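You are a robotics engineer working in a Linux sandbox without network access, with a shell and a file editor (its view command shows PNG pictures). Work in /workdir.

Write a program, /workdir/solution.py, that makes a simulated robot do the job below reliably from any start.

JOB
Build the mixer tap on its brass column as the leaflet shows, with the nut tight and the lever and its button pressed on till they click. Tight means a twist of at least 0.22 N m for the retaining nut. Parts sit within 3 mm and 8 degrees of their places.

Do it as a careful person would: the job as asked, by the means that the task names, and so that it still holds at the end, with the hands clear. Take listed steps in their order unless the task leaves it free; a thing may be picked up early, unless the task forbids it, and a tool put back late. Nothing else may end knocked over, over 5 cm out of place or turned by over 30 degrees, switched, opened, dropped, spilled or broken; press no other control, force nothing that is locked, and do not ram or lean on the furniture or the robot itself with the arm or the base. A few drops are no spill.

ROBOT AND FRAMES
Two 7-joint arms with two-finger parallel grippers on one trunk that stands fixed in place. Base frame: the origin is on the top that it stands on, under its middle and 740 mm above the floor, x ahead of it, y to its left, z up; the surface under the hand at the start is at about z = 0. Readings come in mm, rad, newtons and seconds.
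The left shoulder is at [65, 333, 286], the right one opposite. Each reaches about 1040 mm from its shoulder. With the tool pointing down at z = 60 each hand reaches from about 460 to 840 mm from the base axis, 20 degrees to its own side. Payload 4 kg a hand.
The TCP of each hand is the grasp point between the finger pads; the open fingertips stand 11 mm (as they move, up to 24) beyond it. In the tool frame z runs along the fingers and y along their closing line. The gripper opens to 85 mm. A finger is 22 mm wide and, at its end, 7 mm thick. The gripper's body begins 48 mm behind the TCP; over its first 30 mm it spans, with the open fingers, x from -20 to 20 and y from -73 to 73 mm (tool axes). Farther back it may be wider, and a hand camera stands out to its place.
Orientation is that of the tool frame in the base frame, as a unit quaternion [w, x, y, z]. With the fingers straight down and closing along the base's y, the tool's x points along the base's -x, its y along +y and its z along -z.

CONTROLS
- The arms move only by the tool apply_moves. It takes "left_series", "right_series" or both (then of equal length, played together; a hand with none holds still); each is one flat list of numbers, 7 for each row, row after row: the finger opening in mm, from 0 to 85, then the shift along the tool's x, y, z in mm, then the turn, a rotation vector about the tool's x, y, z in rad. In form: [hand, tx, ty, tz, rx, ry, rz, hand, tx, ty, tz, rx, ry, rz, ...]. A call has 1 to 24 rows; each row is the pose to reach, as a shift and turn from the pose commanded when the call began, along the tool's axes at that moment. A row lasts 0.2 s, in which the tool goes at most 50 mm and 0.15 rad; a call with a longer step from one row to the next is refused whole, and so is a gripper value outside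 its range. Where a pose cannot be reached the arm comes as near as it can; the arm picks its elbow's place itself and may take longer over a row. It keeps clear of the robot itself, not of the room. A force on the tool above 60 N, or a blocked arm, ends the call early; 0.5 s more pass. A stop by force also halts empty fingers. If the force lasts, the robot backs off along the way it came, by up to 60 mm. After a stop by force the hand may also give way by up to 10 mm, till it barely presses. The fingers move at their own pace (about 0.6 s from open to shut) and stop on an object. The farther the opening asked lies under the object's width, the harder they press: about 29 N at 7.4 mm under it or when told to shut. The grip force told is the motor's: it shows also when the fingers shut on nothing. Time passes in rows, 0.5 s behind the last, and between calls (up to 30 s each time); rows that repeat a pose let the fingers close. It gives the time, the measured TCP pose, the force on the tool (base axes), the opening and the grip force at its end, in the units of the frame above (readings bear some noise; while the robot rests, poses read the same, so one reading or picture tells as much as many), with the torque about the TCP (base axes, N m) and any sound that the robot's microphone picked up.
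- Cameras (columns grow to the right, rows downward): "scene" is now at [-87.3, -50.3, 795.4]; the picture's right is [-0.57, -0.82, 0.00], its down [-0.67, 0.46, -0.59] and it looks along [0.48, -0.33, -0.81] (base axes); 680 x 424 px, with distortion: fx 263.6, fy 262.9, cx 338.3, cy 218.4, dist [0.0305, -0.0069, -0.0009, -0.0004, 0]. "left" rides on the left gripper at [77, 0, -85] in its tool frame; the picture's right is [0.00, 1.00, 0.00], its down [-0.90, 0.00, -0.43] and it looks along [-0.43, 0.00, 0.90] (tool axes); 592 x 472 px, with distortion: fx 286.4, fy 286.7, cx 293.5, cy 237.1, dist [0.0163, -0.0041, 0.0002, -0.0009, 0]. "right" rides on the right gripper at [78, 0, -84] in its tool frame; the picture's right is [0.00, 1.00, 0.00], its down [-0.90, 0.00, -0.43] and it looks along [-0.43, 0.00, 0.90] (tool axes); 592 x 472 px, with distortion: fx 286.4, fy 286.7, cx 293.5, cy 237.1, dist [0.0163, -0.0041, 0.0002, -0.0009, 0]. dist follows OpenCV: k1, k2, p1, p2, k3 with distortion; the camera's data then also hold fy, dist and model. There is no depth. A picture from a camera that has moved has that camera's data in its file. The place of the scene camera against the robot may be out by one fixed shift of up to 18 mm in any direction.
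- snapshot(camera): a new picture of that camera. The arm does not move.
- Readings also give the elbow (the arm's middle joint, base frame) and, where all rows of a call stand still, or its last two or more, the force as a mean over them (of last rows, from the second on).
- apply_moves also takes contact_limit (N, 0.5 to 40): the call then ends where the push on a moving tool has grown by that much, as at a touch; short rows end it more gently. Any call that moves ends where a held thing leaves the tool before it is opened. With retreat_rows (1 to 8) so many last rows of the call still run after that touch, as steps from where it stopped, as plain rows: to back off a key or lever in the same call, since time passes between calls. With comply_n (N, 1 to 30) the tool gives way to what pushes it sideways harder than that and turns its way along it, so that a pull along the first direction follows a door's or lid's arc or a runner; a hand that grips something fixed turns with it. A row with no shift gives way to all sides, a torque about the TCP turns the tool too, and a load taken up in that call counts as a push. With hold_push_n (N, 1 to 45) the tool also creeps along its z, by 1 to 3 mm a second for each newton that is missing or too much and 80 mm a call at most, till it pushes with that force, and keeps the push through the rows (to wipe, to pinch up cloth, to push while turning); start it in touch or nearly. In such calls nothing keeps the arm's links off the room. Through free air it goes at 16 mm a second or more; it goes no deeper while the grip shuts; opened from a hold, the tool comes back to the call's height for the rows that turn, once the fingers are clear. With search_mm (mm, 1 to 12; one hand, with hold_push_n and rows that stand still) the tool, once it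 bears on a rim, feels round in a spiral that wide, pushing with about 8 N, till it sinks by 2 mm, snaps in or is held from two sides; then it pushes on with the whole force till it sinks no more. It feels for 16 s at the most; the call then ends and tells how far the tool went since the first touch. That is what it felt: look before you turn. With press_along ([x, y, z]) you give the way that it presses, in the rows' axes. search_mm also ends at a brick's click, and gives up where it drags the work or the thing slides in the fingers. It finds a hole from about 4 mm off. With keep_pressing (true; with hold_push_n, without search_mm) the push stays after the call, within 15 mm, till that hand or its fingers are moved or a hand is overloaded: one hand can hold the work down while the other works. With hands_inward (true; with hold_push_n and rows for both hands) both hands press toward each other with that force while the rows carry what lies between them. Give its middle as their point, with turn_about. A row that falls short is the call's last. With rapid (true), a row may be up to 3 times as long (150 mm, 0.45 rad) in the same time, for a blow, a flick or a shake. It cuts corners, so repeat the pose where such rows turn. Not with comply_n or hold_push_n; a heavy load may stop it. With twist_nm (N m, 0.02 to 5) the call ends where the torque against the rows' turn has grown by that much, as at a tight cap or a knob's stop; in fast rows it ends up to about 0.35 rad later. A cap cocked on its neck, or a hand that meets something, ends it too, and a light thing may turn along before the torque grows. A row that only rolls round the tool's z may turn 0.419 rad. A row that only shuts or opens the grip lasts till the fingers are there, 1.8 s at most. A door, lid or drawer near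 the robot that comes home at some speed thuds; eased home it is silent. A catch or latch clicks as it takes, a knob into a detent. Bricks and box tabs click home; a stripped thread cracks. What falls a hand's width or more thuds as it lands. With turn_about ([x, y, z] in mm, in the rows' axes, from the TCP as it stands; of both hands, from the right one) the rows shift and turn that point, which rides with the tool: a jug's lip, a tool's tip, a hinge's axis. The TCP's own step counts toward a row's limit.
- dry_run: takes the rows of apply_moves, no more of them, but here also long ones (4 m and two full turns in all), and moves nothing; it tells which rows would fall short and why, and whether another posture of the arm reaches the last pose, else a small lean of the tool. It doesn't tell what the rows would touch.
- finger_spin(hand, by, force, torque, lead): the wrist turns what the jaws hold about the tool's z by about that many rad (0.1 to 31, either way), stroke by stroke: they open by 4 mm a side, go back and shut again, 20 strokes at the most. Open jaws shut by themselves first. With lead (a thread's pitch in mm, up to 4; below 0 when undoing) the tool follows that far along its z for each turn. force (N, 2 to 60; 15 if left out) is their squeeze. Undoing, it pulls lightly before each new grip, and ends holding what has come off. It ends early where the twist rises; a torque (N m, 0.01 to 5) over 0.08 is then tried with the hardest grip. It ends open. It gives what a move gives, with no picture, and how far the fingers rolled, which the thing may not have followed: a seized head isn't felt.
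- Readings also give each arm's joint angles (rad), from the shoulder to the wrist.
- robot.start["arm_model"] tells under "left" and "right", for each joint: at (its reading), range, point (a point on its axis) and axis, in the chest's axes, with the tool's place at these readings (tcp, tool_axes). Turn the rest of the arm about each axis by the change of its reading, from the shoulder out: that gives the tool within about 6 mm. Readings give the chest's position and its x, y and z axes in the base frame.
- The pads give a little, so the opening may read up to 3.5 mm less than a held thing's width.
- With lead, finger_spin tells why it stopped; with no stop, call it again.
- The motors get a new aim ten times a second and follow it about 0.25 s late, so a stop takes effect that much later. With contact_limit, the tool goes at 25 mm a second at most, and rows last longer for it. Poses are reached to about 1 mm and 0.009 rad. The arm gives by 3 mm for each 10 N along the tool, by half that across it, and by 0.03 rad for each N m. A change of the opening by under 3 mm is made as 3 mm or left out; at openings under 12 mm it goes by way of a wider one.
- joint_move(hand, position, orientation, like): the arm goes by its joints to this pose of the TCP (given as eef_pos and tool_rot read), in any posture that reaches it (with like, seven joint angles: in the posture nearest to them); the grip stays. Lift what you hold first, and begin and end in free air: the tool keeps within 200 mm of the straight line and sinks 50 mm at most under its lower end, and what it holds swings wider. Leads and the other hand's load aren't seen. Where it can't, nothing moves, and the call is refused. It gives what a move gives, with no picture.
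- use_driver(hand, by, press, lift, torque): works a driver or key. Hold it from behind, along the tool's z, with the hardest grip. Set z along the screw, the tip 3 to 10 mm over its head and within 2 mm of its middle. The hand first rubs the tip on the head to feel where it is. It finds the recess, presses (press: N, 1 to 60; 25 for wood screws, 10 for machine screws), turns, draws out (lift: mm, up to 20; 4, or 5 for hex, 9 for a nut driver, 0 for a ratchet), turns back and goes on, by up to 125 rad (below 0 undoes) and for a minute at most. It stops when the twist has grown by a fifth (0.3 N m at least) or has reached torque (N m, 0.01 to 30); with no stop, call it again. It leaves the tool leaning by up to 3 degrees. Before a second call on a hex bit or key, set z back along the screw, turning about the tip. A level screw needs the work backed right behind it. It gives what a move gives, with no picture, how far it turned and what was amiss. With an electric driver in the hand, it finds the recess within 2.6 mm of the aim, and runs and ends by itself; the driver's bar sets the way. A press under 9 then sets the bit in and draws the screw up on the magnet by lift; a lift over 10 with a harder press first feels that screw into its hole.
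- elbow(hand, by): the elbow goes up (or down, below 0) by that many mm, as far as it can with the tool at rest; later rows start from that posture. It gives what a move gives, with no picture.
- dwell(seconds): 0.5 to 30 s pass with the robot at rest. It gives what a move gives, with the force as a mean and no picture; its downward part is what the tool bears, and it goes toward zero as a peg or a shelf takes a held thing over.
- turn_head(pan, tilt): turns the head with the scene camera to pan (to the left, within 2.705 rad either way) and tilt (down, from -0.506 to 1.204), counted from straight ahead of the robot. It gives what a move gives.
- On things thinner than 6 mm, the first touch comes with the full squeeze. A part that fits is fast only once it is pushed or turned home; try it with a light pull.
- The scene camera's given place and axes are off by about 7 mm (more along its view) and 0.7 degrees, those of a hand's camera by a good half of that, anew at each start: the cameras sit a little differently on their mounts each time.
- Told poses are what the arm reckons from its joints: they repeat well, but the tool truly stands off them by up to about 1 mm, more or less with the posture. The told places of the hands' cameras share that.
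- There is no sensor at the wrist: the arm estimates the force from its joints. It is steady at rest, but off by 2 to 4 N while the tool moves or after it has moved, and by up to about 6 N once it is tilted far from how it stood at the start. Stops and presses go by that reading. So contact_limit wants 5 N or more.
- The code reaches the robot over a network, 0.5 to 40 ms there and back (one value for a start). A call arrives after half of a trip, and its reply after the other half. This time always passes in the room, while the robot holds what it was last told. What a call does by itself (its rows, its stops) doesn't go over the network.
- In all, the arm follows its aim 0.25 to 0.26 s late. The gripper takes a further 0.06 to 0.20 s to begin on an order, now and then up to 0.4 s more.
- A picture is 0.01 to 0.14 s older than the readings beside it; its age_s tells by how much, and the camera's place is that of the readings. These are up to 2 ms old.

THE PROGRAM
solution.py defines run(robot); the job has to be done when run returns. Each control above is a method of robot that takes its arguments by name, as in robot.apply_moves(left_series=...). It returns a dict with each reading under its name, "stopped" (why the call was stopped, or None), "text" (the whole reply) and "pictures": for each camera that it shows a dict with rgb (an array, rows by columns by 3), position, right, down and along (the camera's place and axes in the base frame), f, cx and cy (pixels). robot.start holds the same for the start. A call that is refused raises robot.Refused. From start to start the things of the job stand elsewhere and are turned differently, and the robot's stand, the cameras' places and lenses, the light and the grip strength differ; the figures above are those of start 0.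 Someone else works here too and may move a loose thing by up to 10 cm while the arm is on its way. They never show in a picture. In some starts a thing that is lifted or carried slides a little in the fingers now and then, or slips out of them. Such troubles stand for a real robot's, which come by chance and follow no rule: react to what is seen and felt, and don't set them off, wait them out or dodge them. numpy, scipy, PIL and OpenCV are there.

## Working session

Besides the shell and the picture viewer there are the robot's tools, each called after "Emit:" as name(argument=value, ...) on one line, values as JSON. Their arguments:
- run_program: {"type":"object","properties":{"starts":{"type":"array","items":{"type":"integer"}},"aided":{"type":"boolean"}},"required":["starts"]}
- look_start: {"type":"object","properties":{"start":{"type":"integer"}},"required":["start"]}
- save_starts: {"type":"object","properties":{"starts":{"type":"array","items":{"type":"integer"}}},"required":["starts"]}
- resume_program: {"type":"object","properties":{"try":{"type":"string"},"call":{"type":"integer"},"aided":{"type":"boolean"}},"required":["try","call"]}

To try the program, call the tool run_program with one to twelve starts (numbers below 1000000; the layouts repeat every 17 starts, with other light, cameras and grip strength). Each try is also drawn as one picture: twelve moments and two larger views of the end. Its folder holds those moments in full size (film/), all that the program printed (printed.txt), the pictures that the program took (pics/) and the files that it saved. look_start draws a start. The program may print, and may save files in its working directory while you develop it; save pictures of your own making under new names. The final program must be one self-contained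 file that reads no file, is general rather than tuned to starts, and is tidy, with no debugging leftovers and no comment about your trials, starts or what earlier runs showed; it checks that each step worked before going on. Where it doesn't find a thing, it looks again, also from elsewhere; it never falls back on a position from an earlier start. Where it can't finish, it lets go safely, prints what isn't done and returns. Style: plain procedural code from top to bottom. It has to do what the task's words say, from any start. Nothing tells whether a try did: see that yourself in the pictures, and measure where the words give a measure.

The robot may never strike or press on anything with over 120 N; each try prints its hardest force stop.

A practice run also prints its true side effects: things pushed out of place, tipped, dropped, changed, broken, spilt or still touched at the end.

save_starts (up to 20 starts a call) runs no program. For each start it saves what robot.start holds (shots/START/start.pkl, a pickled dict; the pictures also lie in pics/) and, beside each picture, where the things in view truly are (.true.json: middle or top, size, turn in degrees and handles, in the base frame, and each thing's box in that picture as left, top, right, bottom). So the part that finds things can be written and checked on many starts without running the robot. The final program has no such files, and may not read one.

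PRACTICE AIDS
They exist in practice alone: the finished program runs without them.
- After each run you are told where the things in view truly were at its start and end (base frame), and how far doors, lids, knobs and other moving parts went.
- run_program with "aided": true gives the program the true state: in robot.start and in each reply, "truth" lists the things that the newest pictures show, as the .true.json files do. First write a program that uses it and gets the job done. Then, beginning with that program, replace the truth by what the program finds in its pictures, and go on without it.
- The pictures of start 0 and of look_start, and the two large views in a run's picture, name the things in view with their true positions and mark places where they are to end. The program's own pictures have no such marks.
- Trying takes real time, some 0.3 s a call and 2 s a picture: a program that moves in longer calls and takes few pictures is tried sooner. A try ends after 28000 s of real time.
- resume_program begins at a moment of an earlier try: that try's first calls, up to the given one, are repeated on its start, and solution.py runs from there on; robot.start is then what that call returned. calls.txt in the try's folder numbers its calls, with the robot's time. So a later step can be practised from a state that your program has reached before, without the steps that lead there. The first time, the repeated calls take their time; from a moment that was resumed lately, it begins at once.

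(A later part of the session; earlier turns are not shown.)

```bash
cd /workdir && cat src/i_find.py src/j_fallen.py
```

```text
# ---------------------------------------------------------------- looking round

def in_the_open(eye, points):
    """Which points the eye sees past the robot's posts, the plate, the tap and the leaflet."""
    parts = np.linspace(0.03, 1, 24).reshape((-1,) + (1,) * points.ndim)
    return gaps(points + parts * (eye - points)).min(axis=0) > 0


def in_frame(tool, points, margin):
    """Which points a hand's camera has in its picture, over the fingers and with this margin, with the tool in this pose."""
    up, aside, along = ((points - tool[0] - tool[1] @ CAMERA_PLACE) @ tool[1] @ turn([0, -CAMERA_TILT, 0])).T
    return (np.abs(aside) < along - margin) & (up < 0.8 * along - margin) & (up > margin - 0.15 * along)


def good_for_looking(hand, tool):
    balls = hand_balls(85)
    return (strain(hand, *tool) < 6 and (balls_at(balls, [tool])[..., 2] - balls[:, 3]).min() > LOOSE_TOP
            and clearance(balls, [tool]) > 20 and posture(hand, *tool) is not None)


def vantages(points, distance, others):
    """Hands and poses from which a camera looks down on these points from about this far, unlike the other views."""
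    options, rays = [], [unit(points.mean(axis=0) - camera_pose(view)[0]) for view in others]
    for hand, yaw, lean, row, far in product(state["column"], np.arange(16) * np.pi / 8, (-0.5, -0.3, -0.12, 0, 0.2, 0.45),
                                             (-0.46, -0.33, -0.1), (1, 1.3)):
        axes = down(yaw, lean)
        ray = axes @ turn([0, -CAMERA_TILT - np.arctan(row), 0]) @ UP
        eye = points.mean(axis=0) * [1, 1, 0] - ray * distance * far
        tool = (eye - axes @ CAMERA_PLACE, axes)
        cost = (6 * np.arccos(-ray[2]) + 0.5 * abs(lean) + 4 * (far - 1) + abs(row + 0.33) + strain(hand, *tool)
                + 0.1 * np.linalg.norm(rotvec(pose(hand)[1].T @ axes)) + 0.3 * state["parked"][hand])
        if cost < 14:
            cost += sum(3 for other in state["poor eyes"] if np.linalg.norm(other - eye) < 60)
            cost += 25 * (1 - in_the_open(eye, points).mean()) + 10 * (1 - in_frame(tool, points, 22).mean())
            options.append((cost + sum(11 * max(1.1 - np.arccos(min(ray @ other, 1)), 0) for other in rays), hand, tool))
    return ((hand, tool) for _, hand, tool in sorted(options, key=lambda option: option[0]) if good_for_looking(hand, tool))


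def look_from(hand, tool):
    """A picture from this pose, or None if the arm cannot get there."""
    try:
        if abs(joints(hand)[2]) > 1.3:
            park(hand)
        travel(hand, *tool, 85)
    except Trouble as trouble:
        print("Looking from elsewhere, since %s." % trouble)
        return None
    return look(hand)


def look_at(points, distance, others=()):
    """A picture of these points from a hand's camera, or None if no arm can give one."""
    for hand, tool in islice(vantages(points, distance, others), 5):
        view = look_from(hand, tool)
        if view:
            return view
    return None


def bench_area():
    return (-80, state["plate"][0] + 240), (state["plate"][1] - 580, state["plate"][1] + 600)


def survey(height):
    """Takes new pictures with the hands at this height, till all of the bench has been seen from well above."""
    points = ground(*bench_area(), 30, 10).reshape(-1, 3)
    points = points[gaps(points) > 15]
    options = []
    for hand, azimuth, radius, roll, lean in product(state["column"], np.linspace(-1.4, 1.4, 9), (220, 320, 420),
                                                     (-2.1, -1, 0, 1, 2.1), (-0.3, 0, 0.3)):
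        tool = (shoulder(hand) * [1, 1, 0] + radius * heading(azimuth) + height * UP, down(azimuth + roll, lean))
        if strain(hand, *tool) < 1.5 and good_for_looking(hand, tool):
            eye = tool[0] + tool[1] @ CAMERA_PLACE
            steep = np.clip(2.2 - 1.6 * np.linalg.norm((points - eye)[:, :2], axis=1) / eye[2], 0, 1)
            options.append((hand, azimuth, tool, in_frame(tool, points, 50) * steep * in_the_open(eye, points)))
    seen, chosen = np.zeros(len(points)), []
    while options:
        best = max(options, key=lambda option: np.maximum(option[3] - seen, 0).sum())
        if np.maximum(best[3] - seen, 0).sum() < 8:
            break
        seen = np.maximum(seen, best[3])
        chosen.append(best)
    views = [look_from(hand, tool) for hand, _, tool, _ in sorted(chosen, key=lambda option: option[:2])]
    state["views"], state["doubts"] = [view for view in views if view], []


def bare(view):
    """Per pixel, 0 or 1: whether it shows the bench itself."""
    if "bare" not in view:
        red, blue = colours(view)[..., 1], colours(view)[..., 2]
        mask = (red > -0.2) & (red < 0.09) & (blue > -0.35) & (blue < 0.12)
        view["bare"] = cv2.erode(cv2.medianBlur(mask.astype(np.uint8), 3), np.ones((3, 3), np.uint8))
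    return view["bare"]


def seen_empty(views, points):
    """Which points some view sees the bench through."""
    return np.any([in_sight(view, points) & (sample(bare(view), project(view, points)) > 0.5) for view in views], axis=0)


def find_leaflet(views):
    """The block of the leaflet that stands behind the plate."""
    best = (-np.inf, None)
    local = ground((30, 280), (-420, 420), 4, 0)
    for yaw in bearing(-state["front"][:, 0]) + np.arange(-0.2, 0.21, 0.025):
        points = state["plate"] + local @ turn(yaw * UP).T
        filled = 1 - seen_empty(views, points).astype(np.float32)
        wide, short = cv2.blur(filled, (105, 5)), cv2.blur(filled, (9, 5))
        score = shifted(wide, 12, 0, 4) - shifted(wide, -12, 0, 4)
        score -= (shifted(short, 12, 235, 4) + shifted(short, 12, -235, 4)) / 4
        score[:7], score[-6:], score[:, :65], score[:, -65:] = -1, -1, -1, -1
        if score.max() > best[0]:
            best = (score.max(), leaflet_block(points[np.unravel_index(score.argmax(), score.shape)], yaw, 215))
    return best[1]


def clutter(views, middle, own=(), pitch=3):
    """A function that tells how far balls within 50 pitches of a place are from whatever lies there, but for own balls."""
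    levels = np.arange(3, LOOSE_TOP, 7)
    points = middle * [1, 1, 0] + pitch * ground((-50, 50), (-50, 50), 1, 0)
    others = np.ones(points.shape[:2], bool)
    for ball in own:
        others &= np.linalg.norm(points[..., :2] - ball[:2], axis=-1) > ball[3] + 4
    filled = np.array([others & ~seen_empty(views, points + level * UP) for level in levels])
    filled = np.logical_or.accumulate(filled[::-1])[::-1]
    room = pitch * np.minimum([cv2.distanceTransform(1 - layer.astype(np.uint8), cv2.DIST_L2, 5) for layer in filled], 99)

    def gap(middles, radii):
        cell = np.clip(np.round((middles[..., :2] - points[0, 0, :2]) / pitch).astype(int), 0, 99)
        level = np.round((middles[..., 2] - 0.7 * radii - 6) / 7).astype(int)
        found = room[np.clip(level, 0, len(levels) - 1), cell[..., 0], cell[..., 1]] - radii
        return np.where(level < len(levels), np.minimum(found, 99), 99)

    return gap


# ---------------------------------------------------------------- finding a part

def faces(name):
    """The round faces by which a part shows on the bench, each with the ways in which it may then lie."""
    if name != "spout":
        return [(PARTS[name]["face"], [(np.zeros(3), np.eye(3))])]
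    tipped = turn([0, SPOUT_TIP, 0])
    sides = [turn([0, 0.12, 0]) @ turn([side * 1.42, 0, 0]) for side in (1, -1)]
    return [((22.7, 27.3, 48), [(UP * z - tipped @ (42 * UP), tipped) for z in (47, 52)]),
            ((0, 25, 33), [(UP * 29 - axes @ (21 * UP), axes) for axes in sides])]


def pointing(name, view, position, axes):
    """How well the view shows the part's tube, handle or lug where this pose has it."""
    if name == "cartridge":
        points = np.array([[radius * heading(angle) + 29 * UP for radius in (19, 20, 21)] for angle in (-0.06, 0.06, -0.36, 0.36)])
        eye = axes.T @ (camera_pose(view)[0] - position)
        if any(behind(points[:2, 2], eye, *body).any() for body in ((17.5, 0, 36), (13, 0, 47), (7, 0, 70))):
            return 0.0
        grey = sample(likeness(view, GREY), project(view, position + points @ axes.T))
        return float(grey[:2].mean(axis=0).max() - grey[2:].mean(axis=1).max())
    inside = np.linspace(*(TUBE if name == "spout" else HANDLE), 12)
    across = axes.T @ unit(np.cross(UP, axes @ (inside[-1] - inside[0])))
    values = []
    for points in (inside, np.vstack([inside + 18 * across, inside - 18 * across])):
        points = position + points @ axes.T
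        values.append(sample(likeness(view, GREY), project(view, points))[in_sight(view, points)])
    if len(values[0]) < 6 or not len(values[1]):
        return 0.0
    return float((values[0].mean() + np.percentile(values[0], 15)) / 2 - values[1].mean())


def measure(name, views, position, axes, freedom, reaches=(6, 4, 2), frame=np.eye(3)):
    """Fits a part's pose; freedom is how far it may shift and turn along the frame's axes. Adds the share met."""
    def placed(numbers, view):
        return position + frame @ numbers[:3], turn(frame @ numbers[3:]) @ axes, None

    numbers, met = fit(views, lambda eye: outline_of(name, eye), placed, np.zeros(6), reaches, freedom)
    return (*placed(numbers, None)[:2], met)


def lying_freedom(name):
    if name == "spout":
        return [30, 30, 2, 0.02, 0.02, 0.3]
    return [30, 30, 0.1, 1e-4, 1e-4, 0.3 if name in KEYED else 1e-4]


def sightings(name, view, x_range, y_range):
    """Score, position and axes for each place in this view that looks like the part."""
    found = []
    for face, lies in faces(name):
        for score, place in spot(view, PARTS[name]["tint"], face, x_range, y_range):
            if gaps(place + (PLATE_TOP + 12) * UP) < 8 or not in_the_open(camera_pose(view)[0], place + 45 * UP):
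                continue
            if name == "cartridge":
                place = fit([view], lambda eye: outline_of(name, eye, False), lambda numbers, _: (numbers, np.eye(3), None),
                            place, (12, 8, 5, 3), [30, 30, 0.01])[0]
            fits = []
            for shift, axes in lies:
                poses = [(place + turn(yaw * UP) @ shift, turn(yaw * UP) @ axes)
                         for yaw in np.arange(120 if name in KEYED else 1) * np.pi / 60]
                marks = [pointing(name, view, *each) if name in KEYED else score for each in poses]
                reaches = (8, 5, 3, 2) if name == "spout" else (5, 3, 2)
                position, axes, met = measure(name, [view], *poses[np.argmax(marks)], lying_freedom(name), reaches)
                fits.append((np.sqrt(score * max(*marks, 0.1)) * met, position, axes))
            found.append(max(fits, key=lambda each: each[0]))
    return sorted(found, key=lambda each: -each[0])


def leads(name):
    """Where the pictures so far show the part, the likeliest first, but for places that have been ruled out."""
    found = []
    for view in state["views"]:
        if name not in view:
            view[name] = sightings(name, view, *bench_area())
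        found += [each for each in view[name] if each[0] > 0.1 and not ruled_out(name, each[1])]
    return sorted(found, key=lambda each: -each[0])


def doubt(name, position, weight=1.0):
    """Notes that the part (with None: any part) does not seem to lie here; doubts that add up to 1 rule the place out."""
    state["doubts"].append((name, position, weight))


def ruled_out(name, position):
    return sum(weight for other, place, weight in state["doubts"]
               if other in (name, None) and np.hypot(*(position - place)[:2]) < 22) >= 1


def landmarks(name, frame):
    """Points of a part in this pose that a camera has to see to measure it."""
    _, outer, height = PARTS[name]["face"]
    points = [(outer + 5) * heading(angle) + height * UP for angle in np.arange(12) * np.pi / 6] + [height * UP]
    if name in ("spout", "lever"):
        points += list(np.linspace(*(TUBE if name == "spout" else HANDLE), 8))
    if name == "spout":
        points += [(172, 0, 45), (161, 0, 28), (0, 0, 0)]
    return frame[0] + np.array(points) @ frame[1].T


def inspect(name, position, axes):
    """Looks straight down at a place. Gives the pose of the part that lies there and the view, or None."""
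    for _ in range(3):
        view = look_at(landmarks(name, (position, axes)), 310 if name == "spout" else 210)
        if view is None:
            return None
        tag('inspect', name) #DBG
        state["views"].append(view)
        found = sightings(name, view, *[(middle - 160, middle + 160) for middle in position[:2]])
        found = [each for each in found if each[0] > (0.15 if name == "spout" else 0.25) and not ruled_out(name, each[1])]
        dbg(' inspect', name, np.round(position), [f'{s:.2f} {np.round(p[:2])}' for s, p, _ in found]) #DBG
        if not found:
            state["poor eyes"].append(camera_pose(view)[0])
            return None
        _, place, axes = max(found, key=lambda each: each[0] - np.linalg.norm(each[1] - position) / 400)
        if np.hypot(*(place - position)[:2]) < 20:
            return (place, axes), view
        position = place
    return None


def locate(name):
    """The pose of a loose part and a view of it; the bench is looked over anew if need be."""
    last = state.pop("last seen", None)
    found = last and inspect(name, *last)
    if found:
        return found
    for height in (300, 250, None):
        for _ in range(5):
            known = leads(name)
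            if not known:
                break
            found = inspect(name, *known[0][1:])
            if found:
                return found
            doubt(name, known[0][1])
        if height:
            survey(height)
    raise Trouble("the %s was not found" % name)


def band_width(view, middle):
    """How wide the light band of a ring looks, whose top face has its middle here."""
    radii = np.arange(17, 34, 0.25)
    spokes = middle + np.array([np.outer(radii, heading(angle)) for angle in np.arange(48) * np.pi / 24])
    slope = np.gradient(sample(shades(view), project(view, spokes))[..., :4] @ unit(LIGHTER), axis=1)
    widths = radii[slope.argmin(axis=1)] - radii[slope.argmax(axis=1)]
    return np.where(in_sight(view, spokes).all(axis=1), widths, 5.8).mean()


def footness(views, position):
    """Above zero for the foot ring, which is tall and narrow and mirrors the bench, and below it for a matt glide ring."""
    rims = np.vstack([circle(22.6, 0, DARKER), circle(28, 0, LIGHTER)])
    middle, _ = fit(views, lambda eye: rims, lambda numbers, view: (numbers, np.eye(3), None), position + 9.3 * UP, (6, 3, 2))
    toward = bearing(camera_pose(views[-1])[0] - middle)
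    wall = [middle - 22.6 * heading(toward + angle) - 4 * UP for angle in np.linspace(-0.7, 0.7, 15)]
    redness = np.median(sample(colours(views[-1]), project(views[-1], wall))[:, 1])
    signs = [middle[2] - 9.7, (0.01 - redness) / 0.05] + [(5.82 - band_width(view, middle)) / 0.3 for view in views]
    dbg(' footness', np.round(signs, 1), round(np.clip(signs, -2, 2).sum(), 1)) #DBG
    return float(np.clip(signs, -2, 2).sum())


# ---------------------------------------------------------------- making out a part that may lie anyhow
# Here a part is a few round bodies, each with its tint, the two ends of its axis, and its outer and inner radius.

def sleeve(tint, low, high, outer, inner=-9):
    return tint, low * UP, high * UP, outer, inner


BODIES = {
    "foot ring": [sleeve(GREY, 0, 12, 28, 22.7)],
    "glide ring": [sleeve(GREY, 0, 8, 28.2, 22.5)],
    "spout": [sleeve(GREY, 0, 42, 26.5, 22.7), (GREY, np.array([27, 0, 20.0]), np.array([162, 0, 71.0]), 9, -9),
              (GREY, np.array([161, 0, 30.0]), np.array([161, 0, 70.0]), 10, -9)],
    "cartridge": [sleeve(BLUE, 0, 35.5, 17.5), sleeve(GREY, 35.5, 46.5, 11.6), sleeve(GREY, 46.5, 70, 5)],
    "nut": [sleeve(BRASS, 0, 27, 25.5, 22), sleeve(BRASS, 27, 30, 25.5, 12.4)],
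    "limiter ring": [sleeve(RED, 0, 9, 16.7, 12)],
    "dome": [sleeve(GREY, 0, 40, 29, 26.5), sleeve(GREY, 40, 43, 27, 18.4)],
    "lever": [sleeve(GREY, 0, 28, 21)] + [(GREY, np.array([18, y, 21.7]), np.array([94, y, 33.4]), 4.3, -9) for y in (-4.5, 4.5)],
    "button": [sleeve(TEAL, 0, 5.5, 5.7), sleeve(TEAL, 5.5, 14.5, 9)],
}


def extent(name):
    """The middle of a part in its own frame, and how far the part reaches from there."""
    balls = part_balls(name, (np.zeros(3), np.eye(3)))
    middle = ((balls[:, :3] + balls[:, 3:]).max(axis=0) + (balls[:, :3] - balls[:, 3:]).min(axis=0)) / 2
    return middle, (np.linalg.norm(balls[:, :3] - middle, axis=1) + balls[:, 3]).max()


def sag(name, axes):
    """How far a part's lowest point lies under its origin, for one set of axes or many."""
    up = axes[..., 2, :]
    return np.max([outer * np.sqrt(np.maximum(1 - (up @ unit(end - start)) ** 2, 0)) - up @ point
                   for _, start, end, outer, _ in BODIES[name] for point in (start, end)], axis=0)


def covered(body, positions, axes, eye, rays, grown):
    """For each pose of a part and each ray from the eye: whether the ray meets this body, grown by so much."""
    _, start, end, outer, inner = body
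    along, away = np.float32(axes @ unit(end - start)), np.float32(eye - positions - axes @ start)
    height = np.sum(away * along, axis=1, keepdims=True)
    away -= height * along
    climb, toward, distance = along @ rays.T + 1e-7, away @ rays.T, np.sum(away ** 2, axis=1, keepdims=True)
    flat = np.maximum(1 - climb ** 2, 1e-6)
    ends = (-grown - height) / climb, (float(np.linalg.norm(end - start)) + grown - height) / climb
    nearest = np.clip(-toward / flat, np.minimum(*ends), np.maximum(*ends))
    least, *others = (distance + far * (2 * toward + far * flat) for far in (nearest, *ends))
    return (least < (outer + grown) ** 2) & (np.maximum(*others) > max(inner - grown, 0) ** 2)


def agreement(name, views, positions, axes, middle, span):
    """For each pose, up to 1: how well the part's colours fill its silhouette in the views, and end with it."""
    scores = []
    for view in views:
        eye, across = camera_pose(view)
        across = np.cross(unit(middle - eye), across[:, 0])
        across = np.array([unit(across), unit(np.cross(middle - eye, across))])
        points = middle + np.array(list(product(np.linspace(-span, span, 36), repeat=2))) @ across
        points = points[in_sight(view, points) & in_the_open(eye, points)]
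        if len(points) < 300:
            continue
        rays, pixels = np.float32((points - eye) / np.linalg.norm(points - eye, axis=1, keepdims=True)), project(view, points)
        tints = [tinted(view, body[0], pixels) for body in BODIES[name]]
        inside, near = ([covered(body, positions, axes, eye, rays, grown) for body in BODIES[name]] for grown in (0, span / 9))
        within = np.any(inside, axis=0)
        means = [np.sum(np.max([hit * tint for hit, tint in zip(hits, tints)], axis=0) * zone, axis=1) / (zone.sum(axis=1) + 8)
                 for hits, zone in ((inside, within), (near, np.any(near, axis=0) & ~within))]
        scores.append(means[0] - means[1])
    return np.mean(scores, axis=0) if scores else np.zeros(len(positions))


@lru_cache(12)
def tint_layers(view, tint):
    """Per pixel: its likeness to a tint, and how far its hue is from the bench's."""
    hue = shades(view)[..., :3] / shades(view)[..., :3].mean(axis=2, keepdims=True)
    return np.dstack([likeness(view, tint), np.linalg.norm(hue - 1, axis=2)]).astype(np.float32)


def tinted(view, tint, pixels):
    """From 0 to 1: how much of each pixel a thing of this tint fills."""
    like, strength = sample(tint_layers(view, tint), pixels).T
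    usual = np.percentile(strength[like > 0.7], 65) if (like > 0.7).any() else 1.0
    return like * np.clip(2 * strength / usual - 0.5, 0, 1)


def best_pose(name, views, place, starts, spread=1.0):
    """Score, position and axes of the pose that agrees best with the views, bred from poses near a place with these axes."""
    dice = np.random.default_rng(1)
    own_middle, reach = extent(name)
    axes = np.repeat(starts, -(-600 // len(starts)), axis=0)
    middles = place * [1, 1, 0] + dice.normal(0, 9 * spread, (len(axes), 3)) * [1, 1, 0]
    lifts = np.maximum(dice.normal(-10, 15, len(axes)), 0) * spread
    for step in np.geomspace(spread, 0.06, 11):
        positions = middles - axes @ own_middle
        positions[:, 2] = sag(name, axes) + lifts
        middle = np.median(positions + axes @ own_middle, axis=0)
        scores = agreement(name, views, positions, axes, middle, reach + 6 + 18 * step)
        scores -= 0.003 * lifts
        order = np.argsort(-scores)
        best = scores[order[0]], positions[order[0]], axes[order[0]]
        parents = np.repeat(order[:15], 10)
        sway = dice.normal(0, step, (len(parents), 6)) * (np.arange(len(parents)) % 10 > 0)[:, None]
        middles, lifts = middles[parents] + 5 * sway[:, :3], np.maximum(lifts[parents] + 4 * sway[:, 2], 0)
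        axes = turn(sway[:, 3:] * min(7 / reach, 0.3)) @ axes[parents]
    return best


def poses_at(name, views, place):
    """The best pose for each way in which the part can rest, the likeliest first."""
    tilts = [[(0, 0, 0)], [(np.pi / 2, 0, 0), (-np.pi / 2, 0, 0)], [(np.pi, 0, 0)]]
    found = [best_pose(name, views, place, [turn(yaw * UP) @ turn(tilt) for yaw in np.arange(36) * np.pi / 18 for tilt in group])
             for group in tilts]
    return sorted(found, key=lambda each: -each[0])
```

```bash
cd /workdir && cat src/j_grasp.py src/k_handle.py src/k_turn.py
```

```text
# ---------------------------------------------------------------- choosing a grip

HOVER = 75.0                    # how far from its grip the hand stops to look again


def grips(name):
    """Tool poses in the part's frame that hold it well, each with a cost."""
    width, low = PARTS[name]["grip"]
    found = []
    if name == "spout":
        along = unit(TUBE[1] - TUBE[0])
        for far, roll, lean, yaw in product((20, 35, 50, 65), np.arange(-1.2, 1.21, 0.2), (-0.2, 0, 0.2, 0.4, 0.6), (np.pi, 0)):
            axes = turn(along * roll) @ turn([0, -lean, 0]) @ down(yaw)
            position = TUBE[0] + along * far - axes[:, 2] * (fingertip(width) - 13)
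            up, _, ahead = (np.array([-27, 0, 42]) - position - axes @ CAMERA_PLACE) @ axes @ turn([0, -CAMERA_TILT, 0])
            found.append((abs(far - 25) / 25 + 6 * (yaw == 0) + 2 * (up > 0.8 * ahead), (position, axes)))
        return found
    yaws = {"cartridge": np.arange(4) * np.pi / 2,
            "lever": np.add.outer([0, np.pi], np.arange(-0.5, 0.6, 0.25)).ravel()}.get(name, np.arange(24) * np.pi / 12)
    for yaw, lean in product(yaws, np.arange(-0.8, 0.81, 0.1)):
        axes, aside = down(yaw, lean), np.clip(15 * lean, -6, 6)
        tips = UP * (low + (11 - abs(aside)) * abs(np.sin(lean))) - axes[:, 0] * aside
        found.append((abs(np.sin(yaw)) * (name == "lever"), (tips - axes[:, 2] * fingertip(width), axes)))
    return found


def approach_opening(name, width):
    return width + (16.0 if name == "spout" else 12.0)


def way_cost(hand, way, balls, with_tap):
    """What it costs for the tool to come along these poses, from the last to the first: in strain, tilt and nearness."""
    cost = strain(hand, *way[0]) + 0.5 * min(strain(hand, *way[-1]), 20) + 4 * np.arccos(np.clip(-way[0][1][2, 2], -1, 1))
    if not np.isfinite(cost) or (balls_at(balls, way[:1])[0, :, 2] - balls[:, 3]).min() < 0:
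        return np.inf
    room = clearance(balls, way, with_tap)
    return cost + max(14 - room, 0) / 3 if room > 1 else np.inf


def can_follow(hand, way):
    angles = [posture(hand, *tool) for tool in (way[0], way[-1])]
    return all(each is not None and abs(each[6]) < 2.9 for each in angles)


def way_to(tool):
    """The poses by which the hand comes to a grip, from the last to the first."""
    way = [backed(tool, distance) for distance in (0, 20, 45, HOVER)]
    return way + [raised(way[-1], height) for height in (30, 70)]


def crowding(gap, balls, way):
    """What it costs to come so near to other loose things."""
    room = gap(balls_at(balls, way), balls[:, 3]).min(axis=0)
    return np.clip(8 - room, 0, 20).sum() / 25 + np.clip(8 - room.min(), 0, 12) / 3


def ways_in(name, lying, candidates, balls, pitch):
    """Cost, hand, grip and way for each of these grips that a hand can come to, the cheapest first."""
    gap = clutter(state["views"], lying[0], part_balls(name, lying), pitch)
    options = []
    for hand, (cost, grip) in product(state["column"], candidates):
        way = way_to(compose(lying, grip))
        cost += way_cost(hand, way, balls, True)
        if np.isfinite(cost):
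            cost += crowding(gap, balls, way) + max(8 - clearance(part_balls(name, inverse(grip)), way[1:]), 0)
            cost += 5 * (1 - in_the_open(way[3][0] + way[3][1] @ CAMERA_PLACE, landmarks(name, lying)).mean())
            cost += sum(6 for other, tool in state["bad grips"] if other == hand and alike(tool, way[0]))
            options.append((cost, hand, grip, way))
    return sorted(options, key=lambda option: option[0])


def choose_grip(name, lying, goals, rise):
    """The cheapest hand, grip and goal, or None. The part is to come down to one of its goals from rise over it."""
    balls = hand_balls(approach_opening(name, PARTS[name]["grip"][0]))
    best = (np.inf, None)
    for cost, hand, grip, way in ways_in(name, lying, grips(name), balls, 3):
        if cost > best[0]:
            break
        ways = [([raised(compose(goal, grip), part * rise) for part in (0, 0.3, 1)], goal) for goal in goals[hand]]
        ends = [(cost + way_cost(hand, end, balls, False), end, goal) for end, goal in ways]
        for total, end, goal in sorted(ends, key=lambda each: each[0])[:3]:
            if total < best[0] and can_follow(hand, way) and can_follow(hand, end):
                best = (total, (hand, grip, goal))
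    state['dbg_cost'] = best[0] #DBG
    return best[1]


def alike(one, other):
    return np.linalg.norm(one[0] - other[0]) < 12 and np.linalg.norm(rotvec(one[1].T @ other[1])) < 0.45


def seats(name, height):
    """For each hand, the poses that the part may have on the column."""
    yaws = [0] if name in KEYED else np.arange(16) * np.pi / 8
    return {hand: [(column + height * UP, turn(yaw * UP) @ state["front"]) for yaw in yaws]
            for hand, column in state["column"].items()}


def spout_gap(balls):
    """How far these balls lie, seen from above, from the line that the tube of the mounted spout takes."""
    x, y, _ = ((balls[:, :3] - state["plate"]) @ state["front"]).T
    return (np.hypot(x - np.clip(x, 40, 161), y) - balls[:, 3]).min()


def bench_room():
    """Points on the handy part of the bench, and how far round each of them it is bare."""
    points = ground((150, 480), (state["plate"][1] - 480, state["plate"][1] + 480), 10, 4)
    bare_bench = seen_empty(state["views"], points) & (gaps(points + 70 * UP) > 30) & (gaps(points) > 5)
    return points, 10 * cv2.distanceTransform(np.pad(bare_bench, 1).astype(np.uint8), cv2.DIST_L2, 5)[1:-1, 1:-1]


def free_places(name):
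    """For each hand, poses in which the part can stand on a bare piece of the bench, handy for the next grip."""
    points, room = bench_room()
    # A spout that is let go half rolled over falls upright.
    tilts = [turn([0, SPOUT_TIP, 0]) @ turn([roll, 0, 0]) for roll in (-0.5, 0, 0.5)] if name == "spout" else [np.eye(3)]
    places = {hand: [] for hand in state["column"]}
    for hand, yaw in product(places, np.arange(12) * np.pi / 6):
        options = []
        for place in points[::3, ::3][room[::3, ::3] > 35] * [1, 1, 0]:
            balls = part_balls(name, (place, turn(yaw * UP)))
            cells = np.clip(np.round((balls[:, :2] - points[0, 0, :2]) / 10).astype(int), 0, np.array(room.shape) - 1)
            spare = (room[cells[:, 0], cells[:, 1]] - balls[:, 3]).min()
            toward = shoulder(hand) - place
            awry = abs(wrap(yaw - bearing(toward))) * (name in KEYED)
            if spare > 12 and awry < 2.1 and (name == "spout" or spout_gap(balls) > 55):
                options.append((abs(np.hypot(*toward[:2]) - 340) / 40 + max(50 - spare, 0) / 10, place))
        if options:
            _, place = min(options, key=lambda option: option[0])
            places[hand] += [(place + UP * 26 * np.hypot(*tilt[2, :2]), turn(yaw * UP) @ tilt) for tilt in tilts]
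    return places


# ---------------------------------------------------------------- handling a part
# A hold is the part's pose in the tool's frame.

def hub_outline(eye):
    """The top face of the spout's hub, and its lower opening as it is seen through it."""
    opening = circle(23.3, 0, (0.3, 0.5, 1), count=96)
    through = opening[:, :2] + (eye[:2] - opening[:, :2]) * 42 / eye[2]
    return np.vstack([circle(22.5, 42, np.negative(GREYER)), circle(26.7, 42, GREYER), opening[np.hypot(*through.T) < 21]])


def slid(hold, numbers):
    """The spout's hold after it has slid forward and up, tipped between the pads and spun about its tube."""
    ahead = unit(np.cross([0, 1, 0], hold[1][:, 2]))
    shift = numbers[0] * ahead + numbers[1] * np.cross(ahead, [0, 1, 0])
    tip, spin = turn([0, numbers[2], 0]), turn(numbers[3] * unit(TUBE[1] - TUBE[0]))
    pads = UP * (fingertip(PARTS["spout"]["grip"][0]) - 13)
    return compose((pads + shift - tip @ pads, tip), compose(hold, (TUBE[0] - spin @ TUBE[0], spin)))


def sight_hub():
    """The spout's hold as a picture of its hub shows it; unchanged if the hub cannot be made out."""
    hold, view = state["held"]["pose"], look(state["held"]["hand"])
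    tag('held', 'spout') #DBG
    numbers, met = fit([view], hub_outline, lambda values, _: (*compose(view["tool"], slid(hold, values)), None),
                       np.zeros(4), (20, 12, 8, 5, 3, 2, 2), (5, 5, 0.15, 0.15))
    dbg('  hub', np.round(numbers[:2], 1), np.round(np.degrees(numbers[2:]), 1), round(met, 2)) #DBG
    return slid(hold, numbers) if met > 0.25 else hold


def look_again(name, hand, grip, lying, view):
    """Brings the open hand near to its grip and measures the part once more. Gives the part's pose."""
    travel(hand, *backed(compose(lying, grip), HOVER), approach_opening(name, PARTS[name]["grip"][0]))
    hover = look(hand)
    tag('hover', name) #DBG
    state["views"].append(hover)
    position, axes, met = measure(name, [hover], *lying, lying_freedom(name))
    dbg(' hover', np.round(position - lying[0], 1), round(met, 2)) #DBG
    least, farthest = (0.18, 10) if name == "spout" else (0.3, 6)
    if met < least or np.linalg.norm(position - lying[0]) > farthest:
        doubt(name, lying[0], 0.5)
        raise Trouble("the %s is no longer where it was" % name)
    if name in ("foot ring", "glide ring") and (footness([view, hover], position) > 0) != (name == "foot ring"):
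        doubt(name, state.pop("last seen")[0])
        raise Trouble("that ring is not the %s" % name)
    lying = measure(name, [view, hover], position, axes, lying_freedom(name), (3, 2))[:2]
    truth_lying(name, lying) #DBG
    return lying


def take(name, hand, grip, lying, width, leeway):
    """Brings the fingers round the part, which they may miss by leeway, shuts them and lifts it."""
    aim = compose(lying, grip)
    stop = follow(hand, line(pose(hand), backed(aim, 45)) + line(backed(aim, 45), aim, 4), contact_limit=7)
    if stop and np.linalg.norm(pose(hand)[0] - aim[0]) > leeway:
        state["bad grips"].append((hand, aim))
        raise Trouble("a finger met something beside the %s" % name)
    if not stop:
        settle(hand, *aim)
    shut = set_opening(hand, 0)
    tool = pose(hand)
    dbg(' shut', shut) #DBG
    if abs(shut - width) > leeway + 1:
        set_opening(hand, approach_opening(name, width))
        state["bad grips"].append((hand, tool))
        raise Trouble("the fingers did not close on the %s as they should" % name)
    hold = inverse(grip)
    hold = (hold[0] - tool[1].T @ (tool[0] - aim[0]) * [1, 0, 1], hold[1])
    state["held"] = {"hand": hand, "name": name, "pose": hold, "width": shut}
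    truth_hold() #DBG
    doubt(None, lying[0])
    go(hand, line(tool, backed(tool, 20), 7) + line(backed(tool, 20), backed(tool, HOVER), 20))


def pick_up(name, goals, rise):
    """Finds the part and takes it so that it can go to one of the goals. Gives that goal."""
    for _ in range(3):
        lying, view = locate(name)
        state["last seen"] = lying
        choice = choose_grip(name, lying, goals, rise) if lying[1][2, 2] > 0.7 else None
        direct = choice is not None
        choice = choice or choose_grip(name, lying, free_places(name), 100)
        if choice is None:
            doubt(name, state.pop("last seen")[0])
            raise Trouble("no hand can take the %s where it lies" % name)
        hand, grip, goal = choice
        dbg(' plan', hand, direct, round(state['dbg_cost'], 1), 'tilt', round(float(np.arccos(min(1, -compose(lying, grip)[1][2, 2]))), 2), np.round(grip[0])) #DBG
        lying = look_again(name, hand, grip, lying, view)
        take(name, hand, grip, lying, PARTS[name]["grip"][0], 5 if name == "spout" else 2)
        if direct:
            return goal
        set_down(goal)
    raise Trouble("the %s cannot be taken the right way round" % name)


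def holding_at(goal, height=0.0):
    """The tool's pose with the held part this high over a goal."""
    return compose(raised(goal, height), inverse(state["held"]["pose"]))


def carried():
    """The pose of the held part."""
    return compose(pose(state["held"]["hand"]), state["held"]["pose"])


def height_over(goal):
    return carried()[0][2] - goal[0][2]


def lost():
    """Whether the fingers no longer hold the part."""
    held = state["held"]
    return abs(state["reply"][held["hand"] + "_width"] - held["width"]) > 4


def lower(goal, height, force=7):
    """Lowers the held part slowly to this height over a goal. Gives whether it met something on the way."""
    stop = follow(state["held"]["hand"], line(holding_at(goal, height_over(goal)), holding_at(goal, height), 1.7),
                  contact_limit=force)
    if lost():
        raise Trouble("the %s slipped out" % state["held"]["name"])
    return bool(stop)


def feel(reach):
    """Presses the held part, which bears on an edge, straight down and lets it feel round for the way in."""
    hand = state["held"]["hand"]
    tool = pose(hand)
    reply = call("apply_moves", **series(hand, tool, [tool] * 4, 0), hold_push_n=10, search_mm=reach, press_along=(-tool[1][2]).tolist())
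    dbg('  feel', np.round(pose(hand)[0] - tool[0], 1), str(reply['stopped'])[:90]) #DBG
    if lost():
        raise Trouble("the %s slipped out" % state["held"]["name"])


def rise(hand, height):
    """Lifts the fingertips, and the underside of what they hold, to this height."""
    tool = pose(hand)
    climb = height + fingertip(state["opening"][hand]) + 8 - tool[0][2]
    if state["held"] and state["held"]["hand"] == hand:
        climb = max(climb, height - carried()[0][2])
    if climb > 0:
        clear = raised(tool, min(climb, 15))
        go(hand, line(tool, clear, 8) + line(clear, raised(tool, climb), 25))


def let_go(height, back=0):
    """Opens the fingers, draws them this far back and lifts their tips to this height."""
    held = state["held"]
    set_opening(held["hand"], approach_opening(held["name"], held["width"]))
    state["held"] = None
    if back:
        go(held["hand"], line(pose(held["hand"]), backed(pose(held["hand"]), back), 8))
    rise(held["hand"], height)


def set_down(goal):
    """Stands the held part on the bench."""
    hand = state["held"]["hand"]
    travel(hand, *holding_at(goal, 70))
    go(hand, line(pose(hand), holding_at(goal, 35)))
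    lower(goal, -15)
    state["last seen"] = (carried()[0] * [1, 1, 0] + goal[0] * UP, goal[1])
    state["doubts"] = [each for each in state["doubts"] if np.linalg.norm(each[1] - goal[0]) > 60]
    let_go(LOOSE_TOP, 60)


# ---------------------------------------------------------------- standing a fallen part up

RINGS = ("foot ring", "glide ring", "limiter ring")                             # these are alike from both sides


def tilt_of(axes):
    return float(np.arccos(np.clip(axes[2, 2], -1, 1)))


def pinches(name, axes):
    """The width at which a part with these axes can be held anyhow, and points and closing lines in its frame."""
    if name == "spout":
        along = unit(TUBE[1] - TUBE[0])
        return 21, [(TUBE[0] + far * along, turn(roll * along)[:, 1]) for far in (25, 50) for roll in np.arange(12) * np.pi / 12]
    if name == "lever" and abs(axes[2, 2]) < 0.5:
        return 28, [(14 * UP, UP)]
    if name == "lever":
        return 42, [(14 * UP, heading(np.pi / 2 + angle)) for angle in (-0.3, 0, 0.3)]
    height, width = {"cartridge": (20, 35), "button": (9, 18)}.get(name, (PARTS[name]["height"] / 2, PARTS[name]["grip"][0]))
    level = bearing(axes[2]) + np.pi / 2
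    return width, [(height * UP, heading(level + angle)) for angle in np.arange(12) * np.pi / 12]


def turning_grips(name, axes):
    """The width to be held, and tool poses in the frame of a part with these axes, each with a cost."""
    width, found = pinches(name, axes)[0], []
    for (point, across), side, lean, depth in product(pinches(name, axes)[1], (1, -1), np.arange(-13, 14) * np.pi / 32, (1, 4, 9)):
        rising = abs(axes[2] @ across)
        if rising < (0.75 if name == "spout" else 0.2) or rising < 0.7 and tilt_of(axes) < 0.8:
            ahead = turn(lean * across) @ unit(across * (axes[2] @ across) - axes[2])
            tool = np.column_stack([np.cross(side * across, ahead), side * across, ahead])
            found.append((3 * lean ** 2 + 4 / depth, (point + ahead * (depth - fingertip(width)), tool)))
    return width, found


def turns_left(name, axes, before):
    """A cost for what remains to be done if a part that lay with the axes before is let go with these."""
    tilt = min(tilt_of(axes), np.pi - tilt_of(axes)) if name in RINGS else tilt_of(axes)
    falls_upright = {"cartridge": 0.06, "button": 0.06, "lever": 0.7 + 0.35 * axes[2, 0]}.get(name, 0.55)
    if tilt < falls_upright:
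        return 5 * tilt
    if abs(tilt - np.pi / 2) < 0.06 and name not in RINGS + ("lever", "spout"):
        return 12 if tilt_of(before) > 2.2 else 30
    return 35 if np.linalg.norm(axes[2] - before[2]) < 0.1 and tilt > 1.4 else np.inf


def releases(name, lying, grip, balls):
    """Cost and tool pose (before it is turned and moved to its place) for the two best ways to let a part go."""
    found = []
    for tilt in [(0, lean, 0) for lean in np.arange(-14, 15) * np.pi / 32] + [(roll, 0, 0) for roll in (-0.9, -0.6, -0.3, 0.3, 0.6, 0.9)]:
        tool = (np.zeros(3), down(0) @ turn(tilt))
        position, axes = compose(tool, inverse(grip))
        cost = turns_left(name, axes, lying[1])
        if np.isfinite(cost):
            height = max(sag(name, axes) - position[2], (balls[:, 3] - balls_at(balls, [tool])[0, :, 2]).max() + 0.5)
            middle = position + axes @ extent(name)[0]
            drop = height + position[2] - sag(name, axes) * (name != "lever")
            found.append((cost + 3 * np.sum(np.square(tilt)) + drop / (2 if name == "button" else 6), (height * UP - middle * [1, 1, 0], tool[1])))
    return sorted(found, key=lambda each: each[0])[:2]


def choose_turn(name, lying):
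    """The width, hand, grip and goal by which a fallen part comes nearest to upright."""
    width, candidates = turning_grips(name, lying[1])
    balls = hand_balls(approach_opening(name, width))
    points, room = bench_room()
    gap = clutter(state["views"], points.mean(axis=(0, 1)), part_balls(name, lying), 12)
    spots = [(max(extent(name)[1] + 50 - spare, 0) / 8, place * [1, 1, 0])
             for place, spare in zip(points[::5, ::5].reshape(-1, 3), room[::5, ::5].ravel())
             if spout_gap(np.array([[*place, 0]])) > extent(name)[1] + 45 or name == "spout"]
    spots = sorted(spots, key=lambda each: each[0])[:30]
    options = [(cost + more, hand, grip, way, tool) for cost, hand, grip, way in ways_in(name, lying, candidates, balls, 6)
               for more, tool in releases(name, lying, grip, balls)]
    best = (np.inf, None)
    for cost, hand, grip, way, tool in islice((each for each in sorted(options, key=lambda option: option[0])
                                               if can_follow(each[1], each[3])), 20):
        ends = [(cost + more + np.hypot(*(place - shoulder(hand))[:2]) / 200, compose((place, turn(yaw * UP)), tool))
                for (more, place), yaw in product(spots, np.arange(12) * np.pi / 6 + np.random.rand())]
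        for total, end in sorted(ends, key=lambda each: each[0] + strain(hand, *each[1]))[:60]:
            total += way_cost(hand, way_to(end), balls, True) + crowding(gap, balls, way_to(end))
            if total < best[0] and can_follow(hand, way_to(end)):
                best = (total, (width, hand, grip, compose(end, inverse(grip))))
    dbg(' turn cost', round(best[0], 1), len(options)) #DBG
    if best[1] is None:
        raise Trouble("no hand can take the %s where it has fallen" % name)
    return best[1]


def turn_up(name, lying, views):
    """Takes a part that has fallen over, and sets it down upright or on the way there."""
    width, hand, grip, goal = choose_turn(name, lying)
    dbg(' turn', hand, 'from', round(tilt_of(lying[1]), 2), 'to', round(tilt_of(goal[1]), 2), 'leans', round(tilt_of(-compose(lying, grip)[1]), 2), round(tilt_of(-compose(goal, grip)[1]), 2), np.round(goal[0])) #DBG
    travel(hand, *backed(compose(lying, grip), HOVER), approach_opening(name, width))
    hover = look(hand)
    tag('turnhover', name) #DBG
    own_middle, reach = extent(name)
    middle = lying[0] + lying[1] @ own_middle
    _, position, axes = best_pose(name, views + [hover], middle, [lying[1]], 0.3)
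    score = agreement(name, [hover], position[None], axes[None], middle, reach + 8)[0]
    dbg(' turn hover', round(float(score), 2), np.round(position + axes @ own_middle - middle, 1)) #DBG
    if score < 0.15:
        raise Trouble("the %s is no longer where it was" % name)
    take(name, hand, grip, (lying[0] + position + axes @ own_middle - middle, lying[1]), width, 5)
    set_down(goal)


def study(name, place):
    """Pictures of a place from above and from all round."""
    reach, views = extent(name)[1], []
    points = place * [1, 1, 0] + np.array([(reach + 10) * heading(angle) + 15 * UP for angle in np.arange(8) * np.pi / 4])
    for _ in range(4):
        view = look_at(points, 180 + 1.2 * reach, views)
        tag('study', name) #DBG
        views += [view] if view else []
    state["views"] += views
    return views
```

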